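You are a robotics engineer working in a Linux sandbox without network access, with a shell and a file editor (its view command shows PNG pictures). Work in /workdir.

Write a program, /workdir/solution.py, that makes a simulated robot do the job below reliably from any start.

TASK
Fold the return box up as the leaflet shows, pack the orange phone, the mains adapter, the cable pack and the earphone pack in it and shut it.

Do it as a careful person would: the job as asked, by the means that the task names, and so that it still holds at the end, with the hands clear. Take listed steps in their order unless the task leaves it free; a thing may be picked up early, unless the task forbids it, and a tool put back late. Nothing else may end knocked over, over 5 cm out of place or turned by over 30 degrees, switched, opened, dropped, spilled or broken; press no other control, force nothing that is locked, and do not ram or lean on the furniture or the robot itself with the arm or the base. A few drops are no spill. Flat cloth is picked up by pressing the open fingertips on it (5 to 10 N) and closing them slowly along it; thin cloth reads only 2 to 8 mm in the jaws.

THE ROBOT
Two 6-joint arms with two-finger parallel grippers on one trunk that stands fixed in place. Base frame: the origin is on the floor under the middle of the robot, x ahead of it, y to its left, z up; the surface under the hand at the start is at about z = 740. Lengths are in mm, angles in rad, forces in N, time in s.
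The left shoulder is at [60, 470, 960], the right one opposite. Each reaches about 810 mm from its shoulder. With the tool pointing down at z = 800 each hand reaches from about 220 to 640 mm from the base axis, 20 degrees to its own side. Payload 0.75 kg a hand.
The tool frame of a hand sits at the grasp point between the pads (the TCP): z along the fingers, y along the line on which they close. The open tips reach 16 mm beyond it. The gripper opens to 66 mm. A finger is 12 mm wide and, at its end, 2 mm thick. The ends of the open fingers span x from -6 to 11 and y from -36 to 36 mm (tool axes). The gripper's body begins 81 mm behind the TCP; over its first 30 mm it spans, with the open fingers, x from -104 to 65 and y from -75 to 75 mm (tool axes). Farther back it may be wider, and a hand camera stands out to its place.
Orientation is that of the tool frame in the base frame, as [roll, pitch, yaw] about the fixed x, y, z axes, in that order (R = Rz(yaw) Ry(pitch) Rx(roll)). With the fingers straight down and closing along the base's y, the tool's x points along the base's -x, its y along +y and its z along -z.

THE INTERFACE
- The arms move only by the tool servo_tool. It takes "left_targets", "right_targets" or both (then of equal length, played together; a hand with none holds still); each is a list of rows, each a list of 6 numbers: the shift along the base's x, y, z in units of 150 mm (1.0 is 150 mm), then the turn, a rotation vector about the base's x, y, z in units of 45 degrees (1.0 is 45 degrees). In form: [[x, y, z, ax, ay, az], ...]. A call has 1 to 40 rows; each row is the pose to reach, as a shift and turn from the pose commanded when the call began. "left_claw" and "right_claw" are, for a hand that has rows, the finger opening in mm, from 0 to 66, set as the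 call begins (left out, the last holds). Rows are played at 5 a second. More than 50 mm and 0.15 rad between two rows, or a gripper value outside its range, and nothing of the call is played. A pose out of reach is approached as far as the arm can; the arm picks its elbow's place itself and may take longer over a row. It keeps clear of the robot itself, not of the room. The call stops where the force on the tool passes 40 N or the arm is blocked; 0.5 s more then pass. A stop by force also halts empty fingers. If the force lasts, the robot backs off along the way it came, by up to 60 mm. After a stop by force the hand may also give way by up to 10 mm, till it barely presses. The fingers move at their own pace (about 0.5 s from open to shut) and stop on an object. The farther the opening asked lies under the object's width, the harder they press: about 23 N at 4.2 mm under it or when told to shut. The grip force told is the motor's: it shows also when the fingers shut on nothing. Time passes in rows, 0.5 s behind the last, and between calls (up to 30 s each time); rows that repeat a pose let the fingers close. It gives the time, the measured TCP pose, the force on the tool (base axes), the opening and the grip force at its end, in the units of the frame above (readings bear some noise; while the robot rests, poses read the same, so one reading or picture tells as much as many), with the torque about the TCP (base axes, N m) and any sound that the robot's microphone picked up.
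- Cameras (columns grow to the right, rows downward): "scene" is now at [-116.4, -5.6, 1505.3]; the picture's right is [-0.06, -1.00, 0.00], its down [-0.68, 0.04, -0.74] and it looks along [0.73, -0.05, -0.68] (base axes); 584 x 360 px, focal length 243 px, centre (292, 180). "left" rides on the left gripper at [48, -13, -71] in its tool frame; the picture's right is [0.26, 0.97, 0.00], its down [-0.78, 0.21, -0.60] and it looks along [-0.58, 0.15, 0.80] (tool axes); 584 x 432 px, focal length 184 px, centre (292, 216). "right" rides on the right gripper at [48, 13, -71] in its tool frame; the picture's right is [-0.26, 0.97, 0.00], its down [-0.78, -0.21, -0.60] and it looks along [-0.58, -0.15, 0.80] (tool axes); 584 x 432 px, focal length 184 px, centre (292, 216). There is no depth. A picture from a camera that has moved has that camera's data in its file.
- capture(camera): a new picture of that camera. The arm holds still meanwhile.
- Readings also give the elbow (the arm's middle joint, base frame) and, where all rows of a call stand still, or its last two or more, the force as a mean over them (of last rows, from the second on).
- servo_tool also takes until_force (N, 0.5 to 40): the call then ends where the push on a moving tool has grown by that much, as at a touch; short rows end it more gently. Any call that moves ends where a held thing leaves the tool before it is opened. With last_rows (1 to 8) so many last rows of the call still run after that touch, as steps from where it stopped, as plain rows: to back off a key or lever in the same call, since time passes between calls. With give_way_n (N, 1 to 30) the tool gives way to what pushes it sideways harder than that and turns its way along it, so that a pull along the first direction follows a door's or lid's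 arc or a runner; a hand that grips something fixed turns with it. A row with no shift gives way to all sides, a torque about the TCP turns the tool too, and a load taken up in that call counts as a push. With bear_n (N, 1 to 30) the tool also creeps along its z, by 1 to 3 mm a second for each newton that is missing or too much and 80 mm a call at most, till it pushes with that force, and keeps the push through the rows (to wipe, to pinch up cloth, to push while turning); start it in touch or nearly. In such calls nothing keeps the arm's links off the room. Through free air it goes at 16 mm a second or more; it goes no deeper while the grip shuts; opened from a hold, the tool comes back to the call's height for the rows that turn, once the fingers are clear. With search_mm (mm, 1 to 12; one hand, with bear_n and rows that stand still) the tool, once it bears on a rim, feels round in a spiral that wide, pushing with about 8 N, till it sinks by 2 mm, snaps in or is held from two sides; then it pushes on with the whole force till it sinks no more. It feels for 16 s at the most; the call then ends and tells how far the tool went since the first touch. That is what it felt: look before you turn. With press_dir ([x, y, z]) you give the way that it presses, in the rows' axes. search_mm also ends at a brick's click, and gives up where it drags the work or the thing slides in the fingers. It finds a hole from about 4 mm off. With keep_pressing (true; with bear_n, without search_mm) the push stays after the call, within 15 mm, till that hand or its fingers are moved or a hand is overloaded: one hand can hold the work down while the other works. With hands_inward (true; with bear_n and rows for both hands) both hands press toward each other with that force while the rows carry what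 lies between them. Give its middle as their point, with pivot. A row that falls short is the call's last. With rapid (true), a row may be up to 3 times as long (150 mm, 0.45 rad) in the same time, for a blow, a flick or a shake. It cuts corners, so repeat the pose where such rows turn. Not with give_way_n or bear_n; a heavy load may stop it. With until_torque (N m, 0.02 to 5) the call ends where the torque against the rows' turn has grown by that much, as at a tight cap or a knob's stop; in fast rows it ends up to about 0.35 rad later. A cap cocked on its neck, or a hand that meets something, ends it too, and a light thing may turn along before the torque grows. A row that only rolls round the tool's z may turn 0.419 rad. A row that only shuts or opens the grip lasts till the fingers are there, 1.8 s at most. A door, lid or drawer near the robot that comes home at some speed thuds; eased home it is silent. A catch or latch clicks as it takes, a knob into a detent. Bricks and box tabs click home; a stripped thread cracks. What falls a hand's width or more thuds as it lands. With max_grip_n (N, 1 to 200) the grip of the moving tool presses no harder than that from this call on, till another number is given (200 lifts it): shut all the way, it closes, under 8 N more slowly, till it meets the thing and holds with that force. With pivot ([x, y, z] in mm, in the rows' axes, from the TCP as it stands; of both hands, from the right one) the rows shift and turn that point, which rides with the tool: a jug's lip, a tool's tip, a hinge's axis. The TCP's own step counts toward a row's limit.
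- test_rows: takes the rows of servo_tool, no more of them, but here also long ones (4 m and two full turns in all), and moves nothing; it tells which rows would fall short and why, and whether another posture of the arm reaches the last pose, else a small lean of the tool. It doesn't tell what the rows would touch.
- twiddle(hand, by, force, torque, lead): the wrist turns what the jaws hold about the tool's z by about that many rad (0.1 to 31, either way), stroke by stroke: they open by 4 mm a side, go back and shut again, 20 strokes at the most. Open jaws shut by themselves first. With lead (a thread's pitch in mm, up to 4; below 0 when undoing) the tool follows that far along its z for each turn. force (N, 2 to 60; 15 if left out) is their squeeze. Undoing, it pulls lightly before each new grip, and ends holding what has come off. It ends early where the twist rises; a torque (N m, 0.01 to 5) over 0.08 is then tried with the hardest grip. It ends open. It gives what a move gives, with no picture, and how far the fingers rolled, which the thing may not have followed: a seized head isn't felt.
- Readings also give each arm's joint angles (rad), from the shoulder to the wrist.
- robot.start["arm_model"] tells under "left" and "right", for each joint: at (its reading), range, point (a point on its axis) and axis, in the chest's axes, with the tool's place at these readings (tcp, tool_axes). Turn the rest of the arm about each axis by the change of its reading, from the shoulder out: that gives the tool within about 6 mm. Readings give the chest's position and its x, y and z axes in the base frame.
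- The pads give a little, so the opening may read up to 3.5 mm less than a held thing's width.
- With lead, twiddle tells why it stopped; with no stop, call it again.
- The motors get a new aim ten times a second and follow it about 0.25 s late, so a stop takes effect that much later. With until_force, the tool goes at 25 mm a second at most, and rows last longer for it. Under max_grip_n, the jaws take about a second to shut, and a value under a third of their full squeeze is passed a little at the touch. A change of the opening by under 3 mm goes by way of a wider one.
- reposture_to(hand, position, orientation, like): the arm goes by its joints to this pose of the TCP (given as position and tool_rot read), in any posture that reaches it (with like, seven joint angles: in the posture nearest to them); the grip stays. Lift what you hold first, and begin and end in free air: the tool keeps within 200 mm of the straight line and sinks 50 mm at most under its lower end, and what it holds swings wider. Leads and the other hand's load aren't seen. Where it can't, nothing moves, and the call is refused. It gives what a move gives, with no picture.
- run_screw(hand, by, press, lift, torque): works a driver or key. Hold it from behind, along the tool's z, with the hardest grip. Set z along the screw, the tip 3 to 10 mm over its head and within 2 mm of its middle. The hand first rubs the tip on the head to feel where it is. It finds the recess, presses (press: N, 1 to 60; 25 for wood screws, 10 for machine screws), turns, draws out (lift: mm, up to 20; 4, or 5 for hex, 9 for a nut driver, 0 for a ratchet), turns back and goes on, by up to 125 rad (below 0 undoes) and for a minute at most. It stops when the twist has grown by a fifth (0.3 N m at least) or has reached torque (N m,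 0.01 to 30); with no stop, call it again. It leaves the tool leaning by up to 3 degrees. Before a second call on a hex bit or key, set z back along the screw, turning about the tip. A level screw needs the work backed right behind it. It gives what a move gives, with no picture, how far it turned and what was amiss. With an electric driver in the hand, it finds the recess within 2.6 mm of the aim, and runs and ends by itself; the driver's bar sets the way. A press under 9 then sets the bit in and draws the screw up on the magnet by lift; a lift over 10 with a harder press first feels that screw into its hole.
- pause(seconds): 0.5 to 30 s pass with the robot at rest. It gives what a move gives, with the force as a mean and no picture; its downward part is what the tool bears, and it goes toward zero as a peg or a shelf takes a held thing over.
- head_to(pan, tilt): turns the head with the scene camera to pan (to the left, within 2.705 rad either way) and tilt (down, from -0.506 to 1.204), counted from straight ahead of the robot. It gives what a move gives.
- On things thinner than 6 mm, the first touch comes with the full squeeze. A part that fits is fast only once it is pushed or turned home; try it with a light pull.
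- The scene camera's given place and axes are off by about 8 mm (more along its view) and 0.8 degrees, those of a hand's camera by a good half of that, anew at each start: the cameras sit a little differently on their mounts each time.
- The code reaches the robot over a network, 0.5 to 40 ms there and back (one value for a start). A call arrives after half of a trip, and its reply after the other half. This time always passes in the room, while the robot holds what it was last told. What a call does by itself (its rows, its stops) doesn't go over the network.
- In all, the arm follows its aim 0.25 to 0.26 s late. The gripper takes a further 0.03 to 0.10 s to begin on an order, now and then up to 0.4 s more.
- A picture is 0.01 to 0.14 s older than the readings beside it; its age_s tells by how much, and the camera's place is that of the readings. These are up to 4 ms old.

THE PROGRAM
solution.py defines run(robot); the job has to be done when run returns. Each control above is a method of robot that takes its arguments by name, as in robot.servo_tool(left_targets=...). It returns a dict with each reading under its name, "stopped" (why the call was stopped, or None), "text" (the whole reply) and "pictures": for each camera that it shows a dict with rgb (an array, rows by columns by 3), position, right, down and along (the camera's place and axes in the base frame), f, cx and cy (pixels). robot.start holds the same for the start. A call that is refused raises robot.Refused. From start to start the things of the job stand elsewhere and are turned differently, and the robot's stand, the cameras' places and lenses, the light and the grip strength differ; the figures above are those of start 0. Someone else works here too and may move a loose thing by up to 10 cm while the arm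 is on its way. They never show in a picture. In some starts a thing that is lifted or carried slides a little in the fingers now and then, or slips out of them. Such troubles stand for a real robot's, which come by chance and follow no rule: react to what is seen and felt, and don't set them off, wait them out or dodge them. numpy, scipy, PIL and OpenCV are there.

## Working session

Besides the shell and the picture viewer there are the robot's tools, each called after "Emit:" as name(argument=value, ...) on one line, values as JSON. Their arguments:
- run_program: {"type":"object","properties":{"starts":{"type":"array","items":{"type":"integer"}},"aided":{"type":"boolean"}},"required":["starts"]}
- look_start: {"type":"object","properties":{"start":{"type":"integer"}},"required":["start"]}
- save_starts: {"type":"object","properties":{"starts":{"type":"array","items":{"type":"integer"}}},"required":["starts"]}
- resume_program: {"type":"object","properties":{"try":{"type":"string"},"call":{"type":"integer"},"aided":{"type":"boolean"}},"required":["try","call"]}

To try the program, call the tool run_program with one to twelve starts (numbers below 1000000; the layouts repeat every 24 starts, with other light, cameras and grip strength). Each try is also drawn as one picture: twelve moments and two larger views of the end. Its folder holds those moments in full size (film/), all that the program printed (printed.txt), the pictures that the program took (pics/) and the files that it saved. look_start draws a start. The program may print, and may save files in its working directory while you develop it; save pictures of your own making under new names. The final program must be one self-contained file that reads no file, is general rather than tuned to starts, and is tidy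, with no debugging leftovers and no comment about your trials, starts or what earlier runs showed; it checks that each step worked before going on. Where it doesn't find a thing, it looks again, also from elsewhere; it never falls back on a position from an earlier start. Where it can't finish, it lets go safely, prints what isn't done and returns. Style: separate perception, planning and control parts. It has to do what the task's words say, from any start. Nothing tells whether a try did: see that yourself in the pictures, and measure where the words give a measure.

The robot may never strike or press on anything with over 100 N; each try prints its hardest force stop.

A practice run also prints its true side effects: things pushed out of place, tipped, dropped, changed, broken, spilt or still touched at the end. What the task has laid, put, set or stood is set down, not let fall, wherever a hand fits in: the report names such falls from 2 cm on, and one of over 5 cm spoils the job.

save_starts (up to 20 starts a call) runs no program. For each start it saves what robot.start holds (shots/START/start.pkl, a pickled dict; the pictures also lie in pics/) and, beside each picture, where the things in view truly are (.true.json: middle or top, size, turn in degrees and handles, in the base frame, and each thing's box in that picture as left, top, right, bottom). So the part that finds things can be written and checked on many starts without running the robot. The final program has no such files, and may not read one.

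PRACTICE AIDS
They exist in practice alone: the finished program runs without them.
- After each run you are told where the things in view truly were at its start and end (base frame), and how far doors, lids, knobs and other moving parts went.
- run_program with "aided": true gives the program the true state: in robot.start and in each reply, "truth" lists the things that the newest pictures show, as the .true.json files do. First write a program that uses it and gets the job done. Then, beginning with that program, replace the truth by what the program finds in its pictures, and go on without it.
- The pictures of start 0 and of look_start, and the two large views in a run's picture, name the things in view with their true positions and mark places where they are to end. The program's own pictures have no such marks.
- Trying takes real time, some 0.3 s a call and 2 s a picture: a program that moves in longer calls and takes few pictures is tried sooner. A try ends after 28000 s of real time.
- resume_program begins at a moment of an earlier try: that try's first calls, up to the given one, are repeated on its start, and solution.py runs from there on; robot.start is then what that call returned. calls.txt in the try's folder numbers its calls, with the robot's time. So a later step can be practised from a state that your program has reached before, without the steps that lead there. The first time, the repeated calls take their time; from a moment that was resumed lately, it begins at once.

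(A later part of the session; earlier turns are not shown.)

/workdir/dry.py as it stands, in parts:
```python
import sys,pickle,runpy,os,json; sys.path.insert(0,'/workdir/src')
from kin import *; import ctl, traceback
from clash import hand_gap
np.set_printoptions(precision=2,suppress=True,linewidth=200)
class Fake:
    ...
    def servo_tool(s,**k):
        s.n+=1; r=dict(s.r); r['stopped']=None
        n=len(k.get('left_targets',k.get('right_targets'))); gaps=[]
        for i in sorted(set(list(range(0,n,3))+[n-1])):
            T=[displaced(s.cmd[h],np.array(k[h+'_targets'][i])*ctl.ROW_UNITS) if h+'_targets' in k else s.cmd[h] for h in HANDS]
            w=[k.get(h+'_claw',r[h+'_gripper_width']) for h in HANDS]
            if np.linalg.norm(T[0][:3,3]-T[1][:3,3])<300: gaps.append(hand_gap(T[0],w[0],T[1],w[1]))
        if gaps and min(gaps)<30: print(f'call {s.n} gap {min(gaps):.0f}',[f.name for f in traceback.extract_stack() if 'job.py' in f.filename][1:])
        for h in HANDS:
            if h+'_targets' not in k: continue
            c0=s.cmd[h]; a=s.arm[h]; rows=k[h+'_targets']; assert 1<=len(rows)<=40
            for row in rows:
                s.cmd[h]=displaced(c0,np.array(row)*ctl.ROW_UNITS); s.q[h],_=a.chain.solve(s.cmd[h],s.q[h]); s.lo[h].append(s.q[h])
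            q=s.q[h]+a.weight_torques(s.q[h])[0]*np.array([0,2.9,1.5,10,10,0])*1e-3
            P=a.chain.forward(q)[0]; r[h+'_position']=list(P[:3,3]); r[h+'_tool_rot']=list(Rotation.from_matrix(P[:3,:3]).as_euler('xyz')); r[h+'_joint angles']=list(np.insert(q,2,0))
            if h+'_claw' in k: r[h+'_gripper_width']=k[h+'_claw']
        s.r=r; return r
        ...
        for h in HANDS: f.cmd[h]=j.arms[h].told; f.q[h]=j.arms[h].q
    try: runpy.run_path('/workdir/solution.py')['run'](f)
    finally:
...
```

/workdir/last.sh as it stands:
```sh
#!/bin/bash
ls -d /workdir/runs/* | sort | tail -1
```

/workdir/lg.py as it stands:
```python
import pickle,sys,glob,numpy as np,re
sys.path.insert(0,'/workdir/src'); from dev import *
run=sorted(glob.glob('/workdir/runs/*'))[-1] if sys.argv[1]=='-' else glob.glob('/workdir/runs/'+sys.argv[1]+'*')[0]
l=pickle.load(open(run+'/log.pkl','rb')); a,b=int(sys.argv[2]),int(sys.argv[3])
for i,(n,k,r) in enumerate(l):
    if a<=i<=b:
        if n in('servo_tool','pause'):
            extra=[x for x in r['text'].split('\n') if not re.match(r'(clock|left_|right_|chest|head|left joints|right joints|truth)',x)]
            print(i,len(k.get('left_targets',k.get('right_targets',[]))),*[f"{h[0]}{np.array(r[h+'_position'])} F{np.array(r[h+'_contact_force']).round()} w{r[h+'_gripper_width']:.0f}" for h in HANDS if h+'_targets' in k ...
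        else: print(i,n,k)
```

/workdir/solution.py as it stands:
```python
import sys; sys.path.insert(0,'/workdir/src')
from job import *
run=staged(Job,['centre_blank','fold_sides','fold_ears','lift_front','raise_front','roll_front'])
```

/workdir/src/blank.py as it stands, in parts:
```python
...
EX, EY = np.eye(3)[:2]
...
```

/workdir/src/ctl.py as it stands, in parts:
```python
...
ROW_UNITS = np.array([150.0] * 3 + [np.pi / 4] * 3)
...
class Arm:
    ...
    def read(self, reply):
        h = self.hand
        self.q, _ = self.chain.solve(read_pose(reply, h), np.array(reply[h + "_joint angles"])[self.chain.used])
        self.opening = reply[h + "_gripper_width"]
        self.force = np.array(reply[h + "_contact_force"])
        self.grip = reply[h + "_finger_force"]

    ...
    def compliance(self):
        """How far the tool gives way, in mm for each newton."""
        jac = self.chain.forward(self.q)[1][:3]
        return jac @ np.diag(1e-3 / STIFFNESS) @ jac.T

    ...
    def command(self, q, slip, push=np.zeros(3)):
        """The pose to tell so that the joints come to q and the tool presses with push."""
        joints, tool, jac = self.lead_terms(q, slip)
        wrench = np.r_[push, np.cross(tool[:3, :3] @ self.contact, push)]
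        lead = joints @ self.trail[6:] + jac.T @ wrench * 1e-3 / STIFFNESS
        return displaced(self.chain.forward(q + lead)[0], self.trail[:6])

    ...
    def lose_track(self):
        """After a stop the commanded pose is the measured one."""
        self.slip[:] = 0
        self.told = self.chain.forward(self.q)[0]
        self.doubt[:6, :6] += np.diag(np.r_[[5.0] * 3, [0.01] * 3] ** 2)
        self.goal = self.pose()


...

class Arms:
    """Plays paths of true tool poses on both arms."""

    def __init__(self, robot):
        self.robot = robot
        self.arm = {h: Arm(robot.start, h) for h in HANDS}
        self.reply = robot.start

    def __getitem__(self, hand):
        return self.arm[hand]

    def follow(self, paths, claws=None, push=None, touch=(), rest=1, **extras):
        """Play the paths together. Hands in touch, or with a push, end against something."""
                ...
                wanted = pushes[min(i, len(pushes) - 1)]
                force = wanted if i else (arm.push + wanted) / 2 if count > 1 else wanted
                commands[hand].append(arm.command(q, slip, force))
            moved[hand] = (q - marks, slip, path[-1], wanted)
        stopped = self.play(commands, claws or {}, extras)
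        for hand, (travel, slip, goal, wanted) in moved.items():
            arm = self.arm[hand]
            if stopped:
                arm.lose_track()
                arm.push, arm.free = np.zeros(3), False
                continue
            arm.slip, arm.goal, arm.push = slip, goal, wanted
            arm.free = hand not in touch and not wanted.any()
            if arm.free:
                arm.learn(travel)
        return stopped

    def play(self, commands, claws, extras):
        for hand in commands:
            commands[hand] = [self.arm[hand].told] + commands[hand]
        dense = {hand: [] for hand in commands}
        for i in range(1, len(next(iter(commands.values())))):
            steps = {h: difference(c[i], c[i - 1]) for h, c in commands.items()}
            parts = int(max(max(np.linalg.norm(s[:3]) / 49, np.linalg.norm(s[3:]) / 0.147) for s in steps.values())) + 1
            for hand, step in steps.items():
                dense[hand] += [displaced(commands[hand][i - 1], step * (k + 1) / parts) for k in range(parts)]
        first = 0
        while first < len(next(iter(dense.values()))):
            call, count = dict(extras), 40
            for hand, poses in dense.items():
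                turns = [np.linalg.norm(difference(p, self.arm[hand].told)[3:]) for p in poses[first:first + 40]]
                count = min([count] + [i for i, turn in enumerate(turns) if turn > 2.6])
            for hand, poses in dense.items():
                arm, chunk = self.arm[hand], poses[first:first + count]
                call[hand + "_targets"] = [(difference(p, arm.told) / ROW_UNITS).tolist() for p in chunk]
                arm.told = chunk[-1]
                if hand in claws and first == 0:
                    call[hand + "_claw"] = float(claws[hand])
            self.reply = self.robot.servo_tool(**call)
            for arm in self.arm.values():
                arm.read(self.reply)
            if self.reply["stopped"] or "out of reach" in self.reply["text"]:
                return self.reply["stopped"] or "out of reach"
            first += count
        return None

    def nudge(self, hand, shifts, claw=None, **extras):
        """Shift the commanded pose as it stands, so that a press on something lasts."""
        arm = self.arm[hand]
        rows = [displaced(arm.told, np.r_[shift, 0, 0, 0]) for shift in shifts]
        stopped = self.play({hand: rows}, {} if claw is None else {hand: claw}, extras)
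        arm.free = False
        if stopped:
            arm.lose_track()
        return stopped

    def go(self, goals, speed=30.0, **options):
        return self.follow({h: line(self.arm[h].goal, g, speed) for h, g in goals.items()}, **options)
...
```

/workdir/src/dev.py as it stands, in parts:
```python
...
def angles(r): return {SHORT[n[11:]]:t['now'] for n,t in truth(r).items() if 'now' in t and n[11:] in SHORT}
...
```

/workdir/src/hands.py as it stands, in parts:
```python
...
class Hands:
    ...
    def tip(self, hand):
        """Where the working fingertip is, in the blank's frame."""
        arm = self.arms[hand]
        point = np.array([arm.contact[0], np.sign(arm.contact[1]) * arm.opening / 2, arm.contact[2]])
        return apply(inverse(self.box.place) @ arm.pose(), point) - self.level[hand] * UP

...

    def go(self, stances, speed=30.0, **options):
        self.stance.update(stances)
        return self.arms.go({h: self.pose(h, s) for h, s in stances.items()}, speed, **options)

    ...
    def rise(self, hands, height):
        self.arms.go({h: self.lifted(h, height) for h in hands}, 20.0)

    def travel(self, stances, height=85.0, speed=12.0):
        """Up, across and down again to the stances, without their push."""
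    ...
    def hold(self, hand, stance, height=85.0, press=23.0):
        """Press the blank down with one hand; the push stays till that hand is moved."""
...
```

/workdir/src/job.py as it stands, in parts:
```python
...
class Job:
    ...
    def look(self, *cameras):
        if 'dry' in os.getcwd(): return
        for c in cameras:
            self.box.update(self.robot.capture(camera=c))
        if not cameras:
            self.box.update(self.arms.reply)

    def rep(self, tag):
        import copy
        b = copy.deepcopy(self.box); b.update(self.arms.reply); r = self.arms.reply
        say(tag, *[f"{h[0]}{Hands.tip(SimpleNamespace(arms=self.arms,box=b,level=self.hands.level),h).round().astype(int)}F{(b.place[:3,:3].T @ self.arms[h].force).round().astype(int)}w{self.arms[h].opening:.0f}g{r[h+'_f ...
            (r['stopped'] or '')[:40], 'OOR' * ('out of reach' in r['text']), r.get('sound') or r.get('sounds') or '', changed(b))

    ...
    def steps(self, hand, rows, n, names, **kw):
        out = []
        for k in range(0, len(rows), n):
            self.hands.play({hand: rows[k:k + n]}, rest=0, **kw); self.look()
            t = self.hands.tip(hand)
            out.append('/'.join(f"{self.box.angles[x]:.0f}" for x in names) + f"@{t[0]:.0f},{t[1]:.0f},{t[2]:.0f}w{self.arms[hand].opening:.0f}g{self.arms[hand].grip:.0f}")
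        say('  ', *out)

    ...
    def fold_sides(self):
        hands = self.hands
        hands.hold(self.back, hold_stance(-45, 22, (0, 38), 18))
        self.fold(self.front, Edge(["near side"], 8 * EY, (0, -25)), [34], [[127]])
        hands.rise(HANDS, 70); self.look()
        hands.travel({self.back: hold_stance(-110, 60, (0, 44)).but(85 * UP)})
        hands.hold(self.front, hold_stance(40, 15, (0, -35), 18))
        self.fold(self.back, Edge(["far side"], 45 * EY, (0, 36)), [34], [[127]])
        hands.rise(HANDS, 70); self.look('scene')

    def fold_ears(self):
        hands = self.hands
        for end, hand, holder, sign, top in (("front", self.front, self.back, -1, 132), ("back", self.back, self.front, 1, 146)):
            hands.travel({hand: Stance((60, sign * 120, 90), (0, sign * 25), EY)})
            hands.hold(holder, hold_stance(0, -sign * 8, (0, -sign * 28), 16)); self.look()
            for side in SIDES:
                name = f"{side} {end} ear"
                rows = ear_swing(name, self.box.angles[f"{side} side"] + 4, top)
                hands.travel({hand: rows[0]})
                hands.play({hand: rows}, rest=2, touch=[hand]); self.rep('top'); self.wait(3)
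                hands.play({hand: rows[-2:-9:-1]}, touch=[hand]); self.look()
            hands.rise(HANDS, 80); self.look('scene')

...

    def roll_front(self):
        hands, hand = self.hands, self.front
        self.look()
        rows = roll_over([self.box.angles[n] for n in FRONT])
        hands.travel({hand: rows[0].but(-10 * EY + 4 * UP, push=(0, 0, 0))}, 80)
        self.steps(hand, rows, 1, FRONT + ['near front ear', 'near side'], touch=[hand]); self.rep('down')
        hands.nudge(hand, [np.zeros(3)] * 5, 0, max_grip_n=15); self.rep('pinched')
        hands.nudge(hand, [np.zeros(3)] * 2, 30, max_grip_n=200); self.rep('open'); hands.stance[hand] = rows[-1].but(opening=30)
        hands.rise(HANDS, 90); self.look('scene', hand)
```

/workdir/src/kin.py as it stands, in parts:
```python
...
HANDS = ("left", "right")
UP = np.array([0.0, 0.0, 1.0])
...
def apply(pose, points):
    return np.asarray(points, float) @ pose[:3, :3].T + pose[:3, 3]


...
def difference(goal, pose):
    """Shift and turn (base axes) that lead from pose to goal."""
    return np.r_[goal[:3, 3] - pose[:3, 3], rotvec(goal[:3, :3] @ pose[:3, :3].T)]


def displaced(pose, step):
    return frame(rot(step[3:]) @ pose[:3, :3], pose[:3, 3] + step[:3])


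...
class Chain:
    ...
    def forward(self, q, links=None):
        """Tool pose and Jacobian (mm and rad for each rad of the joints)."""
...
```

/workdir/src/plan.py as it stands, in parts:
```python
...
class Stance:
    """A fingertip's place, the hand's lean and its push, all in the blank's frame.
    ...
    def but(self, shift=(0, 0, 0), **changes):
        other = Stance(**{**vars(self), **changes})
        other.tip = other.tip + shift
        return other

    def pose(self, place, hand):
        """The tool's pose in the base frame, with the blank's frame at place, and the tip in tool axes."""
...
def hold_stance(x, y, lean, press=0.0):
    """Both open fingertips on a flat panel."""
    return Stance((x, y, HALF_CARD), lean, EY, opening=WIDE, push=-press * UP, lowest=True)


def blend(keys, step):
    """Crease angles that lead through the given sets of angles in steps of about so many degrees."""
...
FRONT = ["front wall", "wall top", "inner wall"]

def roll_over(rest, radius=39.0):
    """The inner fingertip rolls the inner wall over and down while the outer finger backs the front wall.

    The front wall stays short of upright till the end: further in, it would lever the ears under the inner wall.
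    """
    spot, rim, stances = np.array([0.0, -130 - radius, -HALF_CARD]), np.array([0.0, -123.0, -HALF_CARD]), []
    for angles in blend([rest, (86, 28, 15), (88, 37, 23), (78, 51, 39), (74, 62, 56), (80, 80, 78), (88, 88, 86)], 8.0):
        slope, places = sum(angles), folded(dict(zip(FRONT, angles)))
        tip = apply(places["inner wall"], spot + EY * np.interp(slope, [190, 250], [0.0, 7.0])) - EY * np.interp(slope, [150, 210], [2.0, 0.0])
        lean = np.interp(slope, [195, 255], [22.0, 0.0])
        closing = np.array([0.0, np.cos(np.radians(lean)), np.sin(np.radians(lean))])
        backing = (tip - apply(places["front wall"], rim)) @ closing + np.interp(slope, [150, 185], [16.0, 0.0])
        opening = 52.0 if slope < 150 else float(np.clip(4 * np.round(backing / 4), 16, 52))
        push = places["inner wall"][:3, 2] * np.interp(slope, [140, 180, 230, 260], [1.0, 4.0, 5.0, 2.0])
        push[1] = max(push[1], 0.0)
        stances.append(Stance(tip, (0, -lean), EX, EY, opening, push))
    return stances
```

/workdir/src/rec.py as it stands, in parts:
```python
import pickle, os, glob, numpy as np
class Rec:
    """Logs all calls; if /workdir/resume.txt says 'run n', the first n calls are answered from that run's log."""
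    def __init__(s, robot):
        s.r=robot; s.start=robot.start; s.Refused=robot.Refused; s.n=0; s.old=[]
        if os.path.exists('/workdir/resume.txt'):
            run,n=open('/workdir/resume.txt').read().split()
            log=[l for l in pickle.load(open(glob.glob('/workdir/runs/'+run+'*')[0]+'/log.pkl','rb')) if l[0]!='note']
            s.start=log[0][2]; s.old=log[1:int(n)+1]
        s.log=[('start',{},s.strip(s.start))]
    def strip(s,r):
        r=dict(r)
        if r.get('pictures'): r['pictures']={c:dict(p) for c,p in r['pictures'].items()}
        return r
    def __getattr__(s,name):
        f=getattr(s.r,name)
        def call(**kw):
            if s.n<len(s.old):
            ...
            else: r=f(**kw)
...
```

```bash
cd /workdir && cat $(./last.sh)/out.txt
```

```text
   50/21/11/73/72@2,-116,83w52g0 56/22/11/75/71@0,-107,86w52g0 62/22/11/78/70@1,-97,88w52g0 68/23/11/81/70@1,-86,90w52g0 74/24/12/83/70@0,-75,90w52g0 80/25/12/86/70@-0,-65,89w52g0 84/28/14/89/70@-0,-56,86w52g0 86/30/15/92/70@-0,-51,84w52g0 89/31/16/97/71@-0,-45,81w52g0 90/33/17/100/72@-0,-42,78w52g0 90/34/18/101/72@-1,-40,77w52g0 91/36/19/102/73@0,-40,75w52g0 91/37/20/103/73@1,-40,73w52g0 90/38/21/103/74@1,-39,71w52g1 90/40/22/103/74@1,-39,70w52g1 89/42/23/103/74@1,-39,69w52g2 86/48/27/100/76@1,-40,65w53g3 86/50/28/100/77@1,-40,63w49g2 86/51/30/102/78@1,-38,60w45g2 87/52/32/103/79@1,-39,58w42g4 88/52/33/105/80@1,-37,57w42g5 90/54/37/106/83@1,-39,52w38g4 90/57/38/106/85@0,-39,49w37g4 90/57/44/106/86@0,-41,46w35g7 87/83/48/89/88@0,-49,34w28g2 88/87/49/89/89@0,-50,32w28g2 88/89/52/89/89@1,-52,30w25g2 88/93/55/90/90@1,-54,27w23g2 88/93/49/90/89@0,-53,31w24g2 88/92/56/90/90@0,-56,31w23g8 89/96/64/90/90@0,-60,31w15g9
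down l[ 0 -60 31]F[ 8 -6 0]w15g9 r[ 0 44 3]F[ -6 -11 5]w29g0    [388 -6 177] FW89 WT96 IW64 NS90 NFE90 NBE79 FS90 FFE90 FBE81
pinched l[ 0 -61 31]F[ 2 -1 4]w15g13 r[ 0 44 3]F[-6 -8 6]w29g0    [388 -7 176]
open l[ 0 -52 32]F[ 8 -7 2]w30g1 r[ 0 44 3]F[-5 -8 7]w29g0    [388 -7 176] WT87 IW51
== roll_front call 280 clock 384.7 out [388 -13 175.7] FW51 WT54 IW33 NS78 NFE78? NBE79 FS78 FFE77 FBE81
```

```bash
cd /workdir && python3 lg.py 046 18 38 | cut -c1-330
```

```text
18 1 l[390.7  66.6 815.5] F[ 3. -5.  9.] w52 r[387.5 -48.4 762.7] F[ 1.  3. 20.] w30 
19 1 l[390.8  68.  811.7] F[-2.  0. 10.] w53 r[387.5 -48.4 762.7] F[ 2.  4. 20.] w30 
20 1 l[390.8  65.7 810.4] F[-7.  6.  9.] w49 r[387.4 -48.5 762.7] F[ 1.  4. 20.] w30 
21 1 l[390.5  62.6 808.5] F[-8.  6. 10.] w45 r[387.4 -48.4 762.7] F[ 3.  5. 21.] w30 
22 1 l[390.6  61.7 806.9] F[-5.  4. 12.] w42 r[387.4 -48.5 762.7] F[ 2.  6. 21.] w30 
23 1 l[390.5  60.3 805.8] F[ 3. -6. 14.] w42 r[387.4 -48.5 762.7] F[ 3.  6. 20.] w29 
24 1 l[390.4  59.8 802.4] F[-6.  6. 12.] w38 r[387.4 -48.6 762.7] F[ 2.  4. 20.] w29 
25 1 l[390.5  59.  800.5] F[-8.  5. 12.] w37 r[387.4 -48.6 762.7] F[ 3.  6. 20.] w29 
26 1 l[390.6  58.6 799.5] F[-8.  6. 14.] w35 r[387.4 -48.6 762.7] F[ 1.  6. 20.] w29 
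27 1 l[391.   63.1 789.1] F[-7.  7.  6.] w28 r[387.5 -48.7 762.7] F[ 2.  5. 20.] w30 
28 1 l[390.9  63.4 787.5] F[-7.  6.  7.] w28 r[387.4 -48.7 762.7] F[ 2.  4. 20.] w30 
29 1 l[390.6  62.6 786.8] F[-7.  6.  6.] w25 r[387.4 -48.7 762.7] F[ 2.  4. 21.] w30 
30 1 l[390.5  63.  784.8] F[0. 0. 2.] w23 r[387.5 -48.8 763.1] F[-0. -2.  4.] w30 stopped in row 1 (left hand): the held thing left the tool; the commanded pose is now the measured one
31 1 l[392.   60.3 788.7] F[-8.  7.  2.] w24 r[386.7 -51.5 763.6] F[4. 8. 5.] w29 
32 1 l[394.1  60.7 788.6] F[  8. -13.   0.] w23 r[387.7 -52.5 763.9] F[-0.  0.  5.] w30 stopped in row 1 (left hand): the held thing left the tool; the commanded pose is now the measured one
33 1 l[394.8  59.3 788.7] F[-7.  7. -0.] w15 r[386.3 -54.8 764.2] F[ 7. 10.  5.] w29 
34 5 l[396.   58.3 789.7] F[-2.  1.  4.] w15 
35 2 l[395.9  57.9 790.4] F[-7.  8.  2.] w30 
36 6 l[396.1  59.2 859.4] F[-1.  1. -6.] w29 r[390.2 -52.  863.5] F[-0.  0. -7.] w30 
37 capture {'camera': 'scene'}
38 capture {'camera': 'left'}
```

```bash
cd /workdir && python3 - <<'E'
import pickle,glob,numpy as np
np.set_printoptions(precision=1,suppress=True)
l=pickle.load(open(glob.glob('runs/046*')[0]+'/log.pkl','rb'))
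for i in range(28,35):
    n,k,r=l[i]
    print(i,*[(h,np.array(k[h+'_targets'][-1])*([150]*3+[45]*3), np.array(r[h+'_position'])) for h in('left','right') if h+'_targets' in k])
print(l[30][2]['text'][:1500])
E
```

```text
28 ('left', array([ 0.2,  1.3, -1.6,  2.7, -0.2,  0.2]), array([390.9,  63.4, 787.5])) ('right', array([ 0.,  0.,  0., -0.,  0.,  0.]), array([387.4, -48.7, 762.7]))
29 ('left', array([ 0.4, -0.4, -0.3,  2.6, -0.2,  0.1]), array([390.6,  62.6, 786.8])) ('right', array([-0., -0., -0.,  0., -0., -0.]), array([387.4, -48.7, 762.7]))
30 ('left', array([ 0.2, -1.7,  0. ,  2. , -0.2,  0.1]), array([390.5,  63. , 784.8])) ('right', array([ 0.,  0.,  0., -0., -0.,  0.]), array([387.5, -48.8, 763.1]))
31 ('left', array([ 2.8, -0.3,  1.1,  1.8, -0.7, -0.1]), array([392. ,  60.3, 788.7])) ('right', array([ -4.3, -12.6, -12.8,  -3.2,  -1.4,   2.3]), array([386.7, -51.5, 763.6]))
32 ('left', array([ 1.1, -3.2, -0.5,  1.7, -0.1, -0.2]), array([394.1,  60.7, 788.6])) ('right', array([ 0.,  0.,  0., -0.,  0.,  0.]), array([387.7, -52.5, 763.9]))
33 ('left', array([ 3.5, -0.6, -4.1,  1.1, -0.2, -1.2]), array([394.8,  59.3, 788.7])) ('right', array([ -4.4, -12.3, -12.3,  -3.1,  -1.3,   2.3]), array([386.3, -54.8, 764.2]))
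34 ('left', array([ 0.,  0.,  0.,  0.,  0., -0.]), array([396. ,  58.3, 789.7]))
clock: 376.3
left_position: [390.5, 63.0, 784.8]
left_tool_rot: [-3.06, 0.019, 3.119]
left_contact_force: [0.2, 0.0, 1.7]
left_torque: [0.06, 0.1, -0.04]
left_gripper_width: 23.4
left_finger_force: 1.6
left_joint angles: [0.873, 0.764, 0.0, 1.335, 0.051, 0.969, 0.822]
left_elbow: [221.0, 278.0, 1134.9]
right_position: [387.5, -48.8, 763.1]
right_tool_rot: [-3.13, 0.74, -1.618]
right_contact_force: [-0.4, -1.6, 3.6]
right_torque: [-0.19, -0.05, -0.04]
right_gripper_width: 30.4
right_finger_force: 1.1
right_joint angles: [0.733, 0.721, 0.0, 1.752, 1.405, 0.497, -2.021]
right_elbow: [240.9, -308.0, 1145.9]
left joints allow a turn about the tool's z of: [3.84, -2.094]
right joints allow a turn about the tool's z of: [5.061, -1.047]
chest position: [-0.0, 0.1, 960.0]
chest axes: [[1.0, 0.0, 0.0002], [0.0, 1.0, 0.0001], [-0.0002, -0.0001, 1.0]]
head pan, tilt: [-0.061, 0.745]
stopped in row 1 (left hand): the held thing left the tool; the commanded pose is now the measured one
```

```bash
cd /workdir && python3 - <<'E'
s=open('src/ctl.py').read()
s=s.replace('''        """After a stop the commanded pose is the measured one."""
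        self.slip[:] = 0
        self.told = self.chain.forward(self.q)[0]
        self.doubt[:6, :6] += np.diag(np.r_[[5.0] * 3, [0.01] * 3] ** 2)
        self.goal = self.pose()
''','''        """After a stop the arm is told to stay where it is."""
        self.slip = np.zeros(6)
        self.told = self.command(self.q, self.slip)
        self.doubt[:6, :6] += np.diag(np.r_[[3.0] * 3, [0.01] * 3] ** 2)
        self.goal, self.push, self.free = self.pose(), np.zeros(3), False
''')
s=s.replace('''                arm.lose_track()
                arm.push, arm.free = np.zeros(3), False
                continue
''','''                continue
''')
a=s.index("    def play(self, commands"); b=s.index("    def nudge(")
s=s[:a]+'''    def play(self, commands, claws, extras):
        """Send the commanded poses. A stop that only tells of card leaving the fingers is played through."""
        for hand in commands:
            commands[hand] = [self.arm[hand].told] + commands[hand]
        dense = {hand: [] for hand in commands}
        for i in range(1, len(next(iter(commands.values())))):
            steps = {h: difference(c[i], c[i - 1]) for h, c in commands.items()}
            parts = int(max(max(np.linalg.norm(s[:3]) / 49, np.linalg.norm(s[3:]) / 0.147) for s in steps.values())) + 1
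            for hand, step in steps.items():
                dense[hand] += [displaced(commands[hand][i - 1], step * (k + 1) / parts) for k in range(parts)]
        first = 0
        while first < len(next(iter(dense.values()))):
            call, count = dict(extras), 40
            for hand, poses in dense.items():
                turns = [np.linalg.norm(difference(p, self.arm[hand].told)[3:]) for p in poses[first:first + 40]]
                count = min([count] + [i for i, turn in enumerate(turns) if turn > 2.6])
            for hand, poses in dense.items():
                arm, chunk = self.arm[hand], poses[first:first + count]
                call[hand + "_targets"] = [(difference(p, arm.told) / ROW_UNITS).tolist() for p in chunk]
                arm.told = chunk[-1]
                if hand in claws and first == 0:
                    call[hand + "_claw"] = float(claws[hand])
            self.reply = self.robot.servo_tool(**call)
            for arm in self.arm.values():
                arm.read(self.reply)
            stopped = self.reply["stopped"]
            if stopped:
                for hand in dense:
                    self.arm[hand].lose_track()
                if "left the tool" in stopped and not self.carrying:
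                    row = re.search(r"in row (\\d+)", stopped)
                    first += int(row.group(1)) - 1 if row else 0
                    return self.play({h: poses[min(first, len(poses) - 1):] for h, poses in dense.items()}, claws, extras)
                return stopped
            if "out of reach" in self.reply["text"]:
                say('OOR', [x for x in self.reply['text'].split('\\n') if 'out of reach' in x][0][-110:])
            first += count
        return None

'''+s[b:]
s=s.replace('''        arm.free = False
        if stopped:
            arm.lose_track()
        return stopped''','''        arm.free = False
        return stopped''')
s=s.replace("class Arms:\n    \"\"\"Plays paths of true tool poses on both arms.\"\"\"\n","class Arms:\n    \"\"\"Plays paths of true tool poses on both arms.\"\"\"\n\n    carrying = False\n")
s=s.replace("from kin import *\n","import re, builtins\nfrom kin import *\ndef say(*a):\n    with open('out.txt','a') as f: builtins.print(*a,file=f)\n")
open('src/ctl.py','w').write(s)
s=open('src/plan.py').read()
s=s.replace("(74, 62, 56), (80, 80, 78), (88, 88, 86)]","(74, 66, 50), (82, 90, 65)]")
s=s.replace(" + EY * np.interp(slope, [190, 250], [0.0, 7.0])","")
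s=s.replace("np.interp(slope, [195, 255], [22.0, 0.0])","np.interp(slope, [190, 235], [22.0, 0.0])")
s=s.replace("[140, 180, 230, 260], [1.0, 4.0, 5.0, 2.0]","[140, 180, 230], [1.0, 4.0, 5.0]")
open('src/plan.py','w').write(s)
s=open('src/job.py').read()
a=s.index("        hands.nudge(hand, [np.zeros(3)] * 5, 0, max_grip_n=15)")
s=s[:a]+'''        for opening in (24, 18, 12):
            hands.play({hand: [Stance((0, -71, 15), (0, 0), EX, opening=opening)]}, touch=[hand]); self.look(); self.rep('pinch')
        hands.play({hand: [Stance((0, -71, 15), (0, 0), EX, opening=0)]}, rest=5, touch=[hand]); self.look(); self.rep('pinched'); say(self.arms.reply['text'][-200:])
        hands.play({hand: [Stance((0, -71, 15), (0, 0), EX, opening=24)]}, rest=2, touch=[hand]); self.look(); self.rep('open')
        hands.rise(HANDS, 90); self.look('scene', hand)
'''
open('src/job.py','w').write(s)
E
grep -n "stopped" src/rec.py; python3 - <<'E'
import pickle,glob
l=pickle.load(open(glob.glob('/workdir/runs/046*')[0]+'/log.pkl','rb')); print(l[30][2]['stopped'])
E
python3 dry.py 0 | tail -4
```

```text
stopped in row 1 (left hand): the held thing left the tool; the commanded pose is now the measured one
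resume at call 242
left min [ 0.6  0.3  1.2 -0.   0.5 -0.1] max [0.9 0.8 2.  0.9 1.2 0.9] last [ 0.9  0.6  1.2 -0.   1.2  0.9] minabs q4 0.51
right min [ 0.7  0.4  1.8  1.2  0.5 -2.2] max [ 0.7  0.8  1.9  1.5  0.6 -1.8] last [ 0.7  0.4  1.8  1.2  0.6 -1.8] minabs q4 0.49
34 calls
```

Emit:
resume_program(try="043_start0", call=242, aided=true)

```text
start 0: the program ran to its end; ended at 384 s after 36 calls; force stops 0; side effects: none; picture: runs/047_start0/film.png
truly, at the start (base frame, mm): return box middle [408.0, 26.0, 741.0], turned 165.0 degrees; orange phone middle [404.0, 377.0, 748.0], turned 114.0 degrees; return box inside top [408.0, 24.0, 743.0], turned 165.0 degrees; mains adapter middle [635.0, 276.0, 751.0], turned 11.0 degrees; cable pack middle [383.0, -351.0, 750.0], turned -24.0 degrees; earphone pack middle [629.0, -350.0, 749.0], turned 174.0 degrees; return box right front ear middle [314.0, 154.0, 741.0], turned to -0.0 degrees (shut 90.0, open 0.0); return box right side middle [288.0, 57.0, 741.0], turned to 0.0 degrees (shut 90.0, open 0.0); return box front wall middle [433.0, 122.0, 741.0], turned to -0.0 degrees (shut 90.0, open 0.0); return box wall top middle [440.0, 149.0, 741.0], turned to -0.0 degrees (shut 90.0, open 0.0); return box inner wall middle [447.0, 175.0, 741.0], turned to -0.0 degrees (shut 90.0, open 0.0); return box lid middle [359.0, -160.0, 741.0], turned to -0.0 degrees (shut 90.0, open 0.0); return box right lid wing middle [249.0, -134.0, 741.0], turned to 0.0 degrees (shut 90.0, open 0.0); return box lid flap middle [337.0, -246.0, 741.0], turned to 0.0 degrees (shut 90.0, open 0.0); return box right back ear middle [264.0, -38.0, 741.0], turned to 0.0 degrees (shut 90.0, open 0.0);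 return box back wall middle [383.0, -70.0, 741.0], turned to -0.0 degrees (shut 90.0, open 0.0)
truly, at the end (base frame, mm): return box middle [385.0, 0.0, 742.0], turned 177.0 degrees; orange phone middle [404.0, 377.0, 748.0], turned 114.0 degrees; return box inside top [385.0, -2.0, 743.0], turned 177.0 degrees; mains adapter middle [635.0, 276.0, 751.0], turned 11.0 degrees; cable pack middle [383.0, -351.0, 750.0], turned -24.0 degrees; earphone pack middle [629.0, -350.0, 749.0], turned 174.0 degrees; return box inner wall middle [389.0, 85.0, 801.0], turned to 62.0 degrees (shut 90.0, open 0.0); return box wall top middle [390.0, 104.0, 784.0], turned to 29.4 degrees (shut 90.0, open 0.0); return box front wall middle [390.0, 89.0, 761.0], turned to 52.3 degrees (shut 90.0, open 0.0); return box left front ear middle [465.0, 72.0, 772.0], turned to 78.0 degrees (shut 90.0, open 0.0); return box left back ear middle [459.0, -79.0, 771.0], turned to 81.0 degrees (shut 90.0, open 0.0); return box back wall middle [380.0, -99.0, 742.0], turned to -0.0 degrees (shut 90.0, open 0.0); return box right front ear middle [313.0, 80.0, 772.0], turned to 78.1 degrees (shut 90.0, open 0.0); return box left side middle [489.0, -6.0, 766.0], turned to 77.5 degrees (shut 90.0, open 0.0); return box right side middle [281.0, 5.0, 766.0], turned to 77.7 degrees (shut 90.0, open 0.0); return box lid middle [375.0, -192.0, 742.0], turned to -0.0 degrees (shut 90.0, open 0.0)
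truly, parts that move: return box right front ear turns from 90 (shut) to 0 (open) degrees: -0 at the start, -0 to 112.1 on the way, 78.1 at the end; return box right side turns from 90 (shut) to 0 (open) degrees: 0 at the start, 0 to 87.3 on the way, 77.7 at the end; return box front wall turns from 90 (shut) to 0 (open) degrees: -0 at the start, -0 to 92.8 on the way, 52.3 at the end; return box wall top turns from 90 (shut) to 0 (open) degrees: -0 at the start, -0 to 56.7 on the way, 29.4 at the end; return box inner wall turns from 90 (shut) to 0 (open) degrees: -0 at the start, -0 to 112.6 on the way, 62 at the end; return box lid turns from 90 (shut) to 0 (open) degrees: -0 at the start, -0 to -0 on the way, -0 at the end; return box right lid wing turns from 90 (shut) to 0 (open) degrees: 0 at the start, 0 to 0 on the way, 0 at the end; return box lid flap turns from 90 (shut) to 0 (open) degrees: 0 at the start, 0 to 0 on the way, 0 at the end
```

```bash
cd /workdir && cat $(./last.sh)/out.txt
```

```text
   50/21/11/73/72@2,-117,83w52g0 56/21/11/75/71@0,-107,86w52g0 62/22/11/78/70@1,-97,89w52g0 68/23/11/81/70@0,-86,90w52g0 74/24/12/83/70@-0,-75,90w52g0 80/25/12/86/70@-0,-65,89w52g0 85/27/14/90/70@-0,-55,86w52g0 87/29/15/94/70@0,-49,83w52g0 90/30/16/98/71@-1,-45,81w52g0 91/32/17/101/72@-1,-41,78w52g0 92/33/18/103/72@-1,-40,77w52g1 92/34/18/103/72@-1,-39,76w52g0 91/37/20/103/74@0,-40,72w52g1 92/38/20/105/74@1,-41,69w52g1 92/39/21/105/74@2,-40,68w52g1 92/39/22/106/75@2,-40,68w52g2 92/44/24/106/76@1,-39,64w48g2 92/45/25/108/77@1,-38,62w49g3 91/50/27/108/78@1,-38,59w46g3 91/52/30/109/80@1,-37,56w41g3 93/52/31/112/82@1,-35,54w41g3 92/57/36/110/84@1,-36,49w41g3 92/56/39/110/85@1,-36,48w38g4 91/54/42/110/85@1,-37,47w37g4 91/47/55/108/86@1,-37,45w36g8 91/44/60/108/86@1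,-38,44w36g7
down l[ 1 -38 44]F[ 16 -13 24]w36g7 r[-2 41 1]F[-2 -6 20]w29g0    [385 -1 178] FW91 WT44 IW60 NS86 NFE108 NBE79 FS86 FFE108 FBE81
pinch l[ -2 -63 40]F[ 0 6 10]w26g3 r[-2 41 1]F[-1 -4 20]w30g0    [386 -1 178] FW90 WT52 IW72 NFE92 FFE92
pinch l[ -2 -65 38]F[ 14 -14 12]w19g12 r[-1 41 1]F[-2 -4 20]w30g0    [386 -2 178] IW86
pinch l[ -3 -67 38]F[ 16 -15 15]w15g13 r[-2 41 1]F[-1 -3 21]w30g0    [386 -2 178] WT51 IW100
pinched l[ -4 -68 36]F[ 14 -15 23]w11g23 r[-2 41 1]F[ 0 -2 22]w30g0    [386 -2 178] WT54 IW112
nts allow a turn about the tool's z of: [5.061, -1.047]
chest position: [-0.7, 0.1, 960.0]
chest axes: [[1.0, 0.0, 0.0008], [0.0, 1.0, -0.0003], [-0.0008, 0.0003, 1.0]]
head pan, tilt: [-0.061, 0.745]
open l[ -2 -70 21]F[ 6 -6 5]w25g1 r[-2 41 1]F[ 0 -2 21]w30g0    [386 -3 177] WT49 NFE90 FFE90
== roll_front call 278 clock 384.1 out [385 -0 176.9] FW52 WT29 IW62 NS78 NFE78? NBE78 FS78 FFE78 FBE81
```

```bash
cd /workdir && python3 - <<'E'
s=open('src/plan.py').read()
s=s.replace("def roll_over(rest, radius=39.0):","def roll_over(keys, radius):")
import re
s=re.sub(r"blend\(\[rest, \(86, 28, 15\).*\], 8\.0\)","blend(keys, 8.0)",s)
s=s.replace("def roll_over(","FIRST_ROLL = [(86, 28, 15), (88, 37, 23), (78, 51, 39), (74, 66, 50), (78, 70, 62)]\nLAST_ROLL = [(52, 36, 40), (64, 50, 56), (68, 62, 64), (76, 76, 74), (82, 80, 78)]\n\n\ndef roll_over(")
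open('src/plan.py','w').write(s)
s=open('src/job.py').read()
a=s.index("    def roll_front(self):")
s=s[:a]+'''    def roll(self, keys, radius):
        hands, hand = self.hands, self.front
        rows = roll_over(keys, radius)
        hands.travel({hand: rows[0].but(-6 * EY + 6 * UP, push=(0, 0, 0))}, 80)
        self.steps(hand, rows, 1, FRONT + ['near front ear', 'near side'], touch=[hand]); self.rep('down')
        for opening in (24, 18, 12):
            hands.play({hand: [Stance((0, -71, 17), (0, 0), EX, opening=opening)]}, touch=[hand]); self.look(); self.rep('pinch')
        hands.play({hand: [Stance((0, -71, 17), (0, 0), EX, opening=0)]}, rest=5, touch=[hand]); self.look(); self.rep('pinched'); say([k for k in self.arms.reply if 'left' not in k and 'right' not in k])
        hands.play({hand: [Stance((0, -71, 17), (0, 0), EX, opening=24)]}, rest=2, touch=[hand]); self.look(); self.rep('open')
        hands.rise([hand], 90); self.look('scene', hand)

    def roll_front(self):
        self.roll([[self.box.angles[n] for n in FRONT]] + FIRST_ROLL, 39)

    def lock_front(self):
        hands = self.hands
        if not hands.holder: hands.hold(self.back, hold_stance(0, 42, (0, 44)).but(opening=30)); self.look()
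        self.roll(LAST_ROLL, 36)
'''
open('src/job.py','w').write(s)
s=open('solution.py').read().replace("'roll_front']","'roll_front','lock_front']")
open('solution.py','w').write(s)
E
echo "047 roll_front" > from.txt; python3 dry.py 0 | tail -4
```

```text
resume at call 278
left min [ 0.7  0.5  1.2 -0.   0.7  0.3] max [0.9 0.8 1.7 0.5 1.2 0.9] last [ 0.9  0.6  1.2 -0.   1.2  0.8] minabs q4 0.69
right min [ 0.7  0.5  1.8  1.2  0.4 -2.1] max [ 0.7  0.8  1.8  1.5  0.6 -1.7] last [ 0.7  0.8  1.8  1.4  0.4 -2.1] minabs q4 0.43
43 calls
```

Emit:
resume_program(try="047_start0", call=278, aided=true)

```text
start 0: the program ran to its end; ended at 432 s after 40 calls; force stops 0; side effects: rb box is still touched; picture: runs/048_start0/film.png
truly, at the start (base frame, mm): return box middle [408.0, 26.0, 741.0], turned 165.0 degrees; orange phone middle [404.0, 377.0, 748.0], turned 114.0 degrees; return box inside top [408.0, 24.0, 743.0], turned 165.0 degrees; mains adapter middle [635.0, 276.0, 751.0], turned 11.0 degrees; cable pack middle [383.0, -351.0, 750.0], turned -24.0 degrees; earphone pack middle [629.0, -350.0, 749.0], turned 174.0 degrees; return box right front ear middle [314.0, 154.0, 741.0], turned to -0.0 degrees (shut 90.0, open 0.0); return box right side middle [288.0, 57.0, 741.0], turned to 0.0 degrees (shut 90.0, open 0.0); return box front wall middle [433.0, 122.0, 741.0], turned to -0.0 degrees (shut 90.0, open 0.0); return box wall top middle [440.0, 149.0, 741.0], turned to -0.0 degrees (shut 90.0, open 0.0); return box inner wall middle [447.0, 175.0, 741.0], turned to -0.0 degrees (shut 90.0, open 0.0); return box lid middle [359.0, -160.0, 741.0], turned to -0.0 degrees (shut 90.0, open 0.0); return box right lid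 wing middle [249.0, -134.0, 741.0], turned to 0.0 degrees (shut 90.0, open 0.0); return box lid flap middle [337.0, -246.0, 741.0], turned to 0.0 degrees (shut 90.0, open 0.0); return box right back ear middle [264.0, -38.0, 741.0], turned to 0.0 degrees (shut 90.0, open 0.0); return box back wall middle [383.0, -70.0, 741.0], turned to -0.0 degrees (shut 90.0, open 0.0)
truly, at the end (base frame, mm): return box middle [388.0, 0.0, 741.0], turned 177.0 degrees; orange phone middle [404.0, 377.0, 748.0], turned 114.0 degrees; return box inside top [387.0, -2.0, 743.0], turned 177.0 degrees; mains adapter middle [635.0, 276.0, 751.0], turned 11.0 degrees; cable pack middle [383.0, -351.0, 750.0], turned -24.0 degrees; earphone pack middle [629.0, -350.0, 749.0], turned 174.0 degrees; return box inner wall middle [393.0, 85.0, 801.0], turned to 62.0 degrees (shut 90.0, open 0.0); return box back wall middle [382.0, -99.0, 741.0], turned to 0.2 degrees (shut 90.0, open 0.0); return box wall top middle [394.0, 104.0, 784.0], turned to 29.6 degrees (shut 90.0, open 0.0); return box left back ear middle [461.0, -79.0, 771.0], turned to 80.9 degrees (shut 90.0, open 0.0); return box right back ear middle [305.0, -71.0, 771.0], turned to 78.3 degrees (shut 90.0, open 0.0); return box front wall middle [393.0, 89.0, 761.0], turned to 52.4 degrees (shut 90.0, open 0.0); return box left front ear middle [468.0, 72.0, 772.0], turned to 78.0 degrees (shut 90.0, open 0.0); return box left side middle [492.0, -6.0, 766.0], turned to 77.5 degrees (shut 90.0, open 0.0); return box right side middle [283.0, 6.0, 766.0], turned to 77.8 degrees (shut 90.0, open 0.0); return box lid middle [376.0, -192.0, 742.0], turned to -0.2 degrees (shut 90.0, open 0.0)
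truly, parts that move: return box right front ear turns from 90 (shut) to 0 (open) degrees: -0 at the start, -0 to 112.1 on the way, 78.1 at the end; return box right side turns from 90 (shut) to 0 (open) degrees: 0 at the start, 0 to 92.1 on the way, 77.8 at the end; return box front wall turns from 90 (shut) to 0 (open) degrees: -0 at the start, -0 to 92.8 on the way, 52.4 at the end; return box wall top turns from 90 (shut) to 0 (open) degrees: -0 at the start, -0 to 56.7 on the way, 29.6 at the end; return box inner wall turns from 90 (shut) to 0 (open) degrees: -0 at the start, -0 to 112.6 on the way, 62 at the end; return box lid turns from 90 (shut) to 0 (open) degrees: -0 at the start, -0.2 to -0 on the way, -0.2 at the end; return box right lid wing turns from 90 (shut) to 0 (open) degrees: 0 at the start, 0 to 0 on the way, 0 at the end; return box lid flap turns from 90 (shut) to 0 (open) degrees: 0 at the start, 0 to 0 on the way, 0 at the end
```

```bash
cd /workdir && cat $(./last.sh)/out.txt; grep -i -n "click\|sound" $(./last.sh)/calls.txt | head
```

```text
   52/29/62/78/78@1,-85,73w52g0 52/29/62/78/78@2,-81,70w52g0 52/29/62/78/77@2,-75,69w52g0 54/30/66/78/77@2,-70,66w52g0 56/31/68/78/76@2,-66,63w52g0 59/32/69/78/76@2,-62,62w52g0 64/32/70/78/76@2,-57,60w49g0 68/32/70/78/77@2,-53,59w44g2 72/30/71/78/77@2,-51,57w42g4 74/30/71/78/78@1,-48,56w42g5 80/29/73/78/80@1,-46,53w38g6 82/29/73/78/82@1,-44,51w38g6 85/29/73/78/84@1,-42,50w38g6 88/29/73/78/86@1,-39,48w38g6 91/27/76/78/89@1,-37,46w38g14 92/27/76/78/90@1,-36,45w38g13 92/27/77/78/91@1,-36,45w37g12 92/25/80/78/91@1,-37,44w36g22
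down l[ 1 -37 44]F[ 9 -6 23]w36g22 r[ 0 40 1]F[-1 -4 22]w30g0    [387 1 177] FW92 WT25 IW80 NS91 NFE78 NBE78 FS91 FFE128 FBE81
pinch l[ 1 -55 43]F[ 2 4 29]w36g21 r[ 0 40 1]F[-1 -6 23]w30g0    [387 1 177] IW82
pinch l[ 1 -55 42]F[ 4 3 26]w35g19 r[ 0 41 1]F[ 0 -4 22]w30g0    [387 1 177] WT18 IW89 FFE126
pinch l[ 1 -55 42]F[ 7 -2 24]w35g18 r[ 0 41 1]F[ 0 -4 23]w30g0    [387 1 177]
pinched l[ 0 -57 42]F[ 5 3 27]w34g23 r[-1 40 1]F[ 1 -4 22]w30g0    [387 0 177] WT14 IW95 FFE122
['stopped', 'text', 'clock', 'chest position', 'chest axes', 'head pan, tilt', 'truth', 'pictures']
open l[ 1 -57 42]F[ 16 -11 23]w34g23 r[ 0 40 1]F[ 1 -3 23]w30g0    [387 0 177]
== lock_front call 318 clock 432.1 out [388 0 176.5] FW52 WT30 IW62 NS78 NFE78? NBE78 FS78 FFE78 FBE81
```

```bash
cd /workdir && python3 - <<'E'
s=open('src/hands.py').read()
s=s.replace('''    def go(self, stances''','''    def guide(self, hand, stances, press=14.0, shove=10.0, after=None):
        """Play row by row, and lean against whatever keeps the fingertip off its path."""
        arm, axes, extra = self.arms[hand], self.box.place[:3, :3], np.zeros(3)
        for stance in stances:
            if self.play({hand: [stance.but(push=stance.push + axes.T @ extra)]}, rest=0, touch=[hand]):
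                return False
            error = apply(arm.goal, arm.contact) - apply(arm.pose(), arm.contact)
            stiffness = np.linalg.inv(arm.compliance())
            if (extra + 0.6 * stiffness @ error)[2] < -press:
                error[2] = 0.0
            extra = np.clip(extra + 0.6 * stiffness @ error, [-shove, -shove, -press], [shove, shove, 4.0])
            if after: after(axes.T @ error, axes.T @ extra)
        return True

    def go(self, stances''')
open('src/hands.py','w').write(s)
s=open('src/job.py').read()
s=s.replace("""        self.steps(hand, rows, 1, FRONT + ['near front ear', 'near side'], touch=[hand]); self.rep('down')
""","""        out = []
        def after(err, extra):
            self.look(); t = hands.tip(hand); a = self.box.angles
            out.append('/'.join(f"{a[x]:.0f}" for x in FRONT) + f" e{max(a['near front ear'], a['far front ear']):.0f}s{a['far side']:.0f}@{t[1]:.0f},{t[2]:.0f}({err[1]:.0f},{err[2]:.0f})p{extra[1]:.0f},{extra[2]:.0f}g{self.arms[hand].grip:.0f};")
        hands.guide(hand, rows, after=after); say('  ', *out); self.rep('down')
""")
s=s.replace("""self.box.angles[f"{side} side"] + 4, top)""","""92, top)""")
s=s.replace("""                hands.play({hand: rows}, rest=2, touch=[hand]); self.rep('top')""","""                self.steps(hand, rows, 3, [name, f'{side} side'], touch=[hand]); self.rep('top')""")
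s=s.replace("""                hands.travel({hand: rows[0]})""","""                hands.travel({hand: rows[0].but(-6 * (PANELS[name].outward * 0 - np.sign(PANELS[name].hinge[0]) * EX))})""")
s=s.replace("(0, 36)), [34], [[127]])","(0, 36)), [34], [[131]])")
open('src/job.py','w').write(s)
E
echo "045 fold_sides" > from.txt; python3 dry.py 0 | tail -14
```

```text
call 34 gap 22 ['fold_ears', 'steps']
call 60 gap 25 ['fold_ears', 'steps']
call 61 gap 6 ['fold_ears', 'steps']
call 62 gap 4 ['fold_ears', 'steps']
call 63 gap 8 ['fold_ears']
call 70 gap 30 ['fold_ears', 'steps']
call 71 gap 15 ['fold_ears', 'steps']
call 72 gap 13 ['fold_ears', 'steps']
call 73 gap 19 ['fold_ears']
call 74 gap 28 ['fold_ears']
call 75 gap 28 ['lift_front']
left min [ 0.6  0.2  1.  -0.   0.4 -1.4] max [1.  0.9 2.1 1.4 1.2 0.9] last [ 0.9  0.7  1.2 -0.   1.2  0.9] minabs q4 0.37
right min [ 0.6  0.2  1.1  0.3  0.4 -2.1] max [ 1.   0.9  2.1  1.4  1.1 -0.9] last [ 0.7  0.8  1.8  1.3  0.5 -2.1] minabs q4 0.36
200 calls
```

Emit:
resume_program(try="045_start0", call=156, aided=true)

```text
start 0: the program crashed; ended at 316 s after 23 calls; force stops 2, the hardest at 40 N; side effects: rb box is still touched; rb box right front ear is still touched; picture: runs/049_start0/film.png
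truly, at the start (base frame, mm): return box middle [408.0, 26.0, 741.0], turned 165.0 degrees; orange phone middle [404.0, 377.0, 748.0], turned 114.0 degrees; return box inside top [408.0, 24.0, 743.0], turned 165.0 degrees; mains adapter middle [635.0, 276.0, 751.0], turned 11.0 degrees; cable pack middle [383.0, -351.0, 750.0], turned -24.0 degrees; earphone pack middle [629.0, -350.0, 749.0], turned 174.0 degrees; return box right front ear middle [314.0, 154.0, 741.0], turned to -0.0 degrees (shut 90.0, open 0.0); return box right side middle [288.0, 57.0, 741.0], turned to 0.0 degrees (shut 90.0, open 0.0); return box front wall middle [433.0, 122.0, 741.0], turned to -0.0 degrees (shut 90.0, open 0.0); return box wall top middle [440.0, 149.0, 741.0], turned to -0.0 degrees (shut 90.0, open 0.0); return box inner wall middle [447.0, 175.0, 741.0], turned to -0.0 degrees (shut 90.0, open 0.0); return box lid middle [359.0, -160.0, 741.0], turned to -0.0 degrees (shut 90.0, open 0.0); return box right lid wing middle [249.0, -134.0, 741.0], turned to 0.0 degrees (shut 90.0, open 0.0); return box lid flap middle [337.0, -246.0, 741.0], turned to 0.0 degrees (shut 90.0, open 0.0); return box right back ear middle [264.0, -38.0, 741.0], turned to 0.0 degrees (shut 90.0, open 0.0); return box back wall middle [383.0, -70.0, 741.0], turned to -0.0 degrees (shut 90.0, open 0.0)
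truly, at the end (base frame, mm): return box middle [456.0, -102.0, 741.0], turned 153.0 degrees; orange phone middle [404.0, 377.0, 748.0], turned 114.0 degrees; return box inside top [455.0, -104.0, 743.0], turned 153.0 degrees; mains adapter middle [635.0, 276.0, 751.0], turned 11.0 degrees; cable pack middle [351.0, -413.0, 750.0], turned -27.0 degrees; earphone pack middle [629.0, -350.0, 749.0], turned 174.0 degrees; return box right front ear middle [416.0, 29.0, 766.0], turned to 9.9 degrees (shut 90.0, open 0.0); return box right side middle [367.0, -57.0, 766.0], turned to 88.2 degrees (shut 90.0, open 0.0); return box front wall middle [500.0, -14.0, 742.0], turned to 0.0 degrees (shut 90.0, open 0.0); return box wall top middle [513.0, 11.0, 742.0], turned to 1.1 degrees (shut 90.0, open 0.0); return box inner wall middle [525.0, 35.0, 743.0], turned to 1.2 degrees (shut 90.0, open 0.0); return box back wall middle [411.0, -190.0, 741.0], turned to 0.1 degrees (shut 90.0, open 0.0); return box right back ear middle [322.0, -145.0, 766.0], turned to -1.3 degrees (shut 90.0, open 0.0); return box left side middle [549.0, -149.0, 766.0], turned to 78.4 degrees (shut 90.0, open 0.0); return box left front ear middle [594.0, -60.0, 766.0], turned to 0.0 degrees (shut 90.0, open 0.0); return box left back ear middle [504.0, -237.0, 765.0], turned to -0.1 degrees (shut 90.0, open 0.0)
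truly, parts that move: return box right front ear turns from 90 (shut) to 0 (open) degrees: -0 at the start, -8.3 to 21.5 on the way, 9.9 at the end; return box right side turns from 90 (shut) to 0 (open) degrees: 0 at the start, 0 to 138.5 on the way, 88.2 at the end; return box front wall turns from 90 (shut) to 0 (open) degrees: -0 at the start, -8 to 0.3 on the way, 0 at the end; return box wall top turns from 90 (shut) to 0 (open) degrees: -0 at the start, -0 to 4.7 on the way, 1.1 at the end; return box inner wall turns from 90 (shut) to 0 (open) degrees: -0 at the start, -0 to 2 on the way, 1.2 at the end; return box lid turns from 90 (shut) to 0 (open) degrees: -0 at the start, -0.2 to -0 on the way, -0.1 at the end; return box right lid wing turns from 90 (shut) to 0 (open) degrees: 0 at the start, 0 to 0.1 on the way, 0.1 at the end; return box lid flap turns from 90 (shut) to 0 (open) degrees: 0 at the start, 0 to 0.3 on the way, 0.3 at the end
Traceback (most recent call last):
  File "/workdir/src/devjob.py", line 37, in run
    getattr(job,name)(); say('==',name,'call',base+rec.n,'clock',job.arms.reply['clock'],'out',job.box)
    ~~~~~~~~~~~~~~~~~^^
  File "/workdir/src/job.py", line 129, in fold_ears
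    hands.travel({hand: rows[0].but(-6 * (PANELS[name].outward * 0 - np.sign(PANELS[name].hinge[0]) * EX))})
    ~~~~~~~~~~~~^^^^^^^^^^^^^^^^^^^^^^^^^^^^^^^^^^^^^^^^^^^^^^^^^^^^^^^^^^^^^^^^^^^^^^^^^^^^^^^^^^^^^^^^^^^^
  File "/workdir/src/hands.py", line 87, in travel
    self.arms.follow(paths, claws={h: s.opening for h, s in stances.items()})
    ~~~~~~~~~~~~~~~~^^^^^^^^^^^^^^^^^^^^^^^^^^^^^^^^^^^^^^^^^^^^^^^^^^^^^^^^^
  File "/workdir/src/ctl.py", line 135, in follow
    raise OutOfReach(f"{hand} hand at {pose[:3, 3].round()}")
ctl.OutOfReach: left hand at [494.  11. 841.]
```

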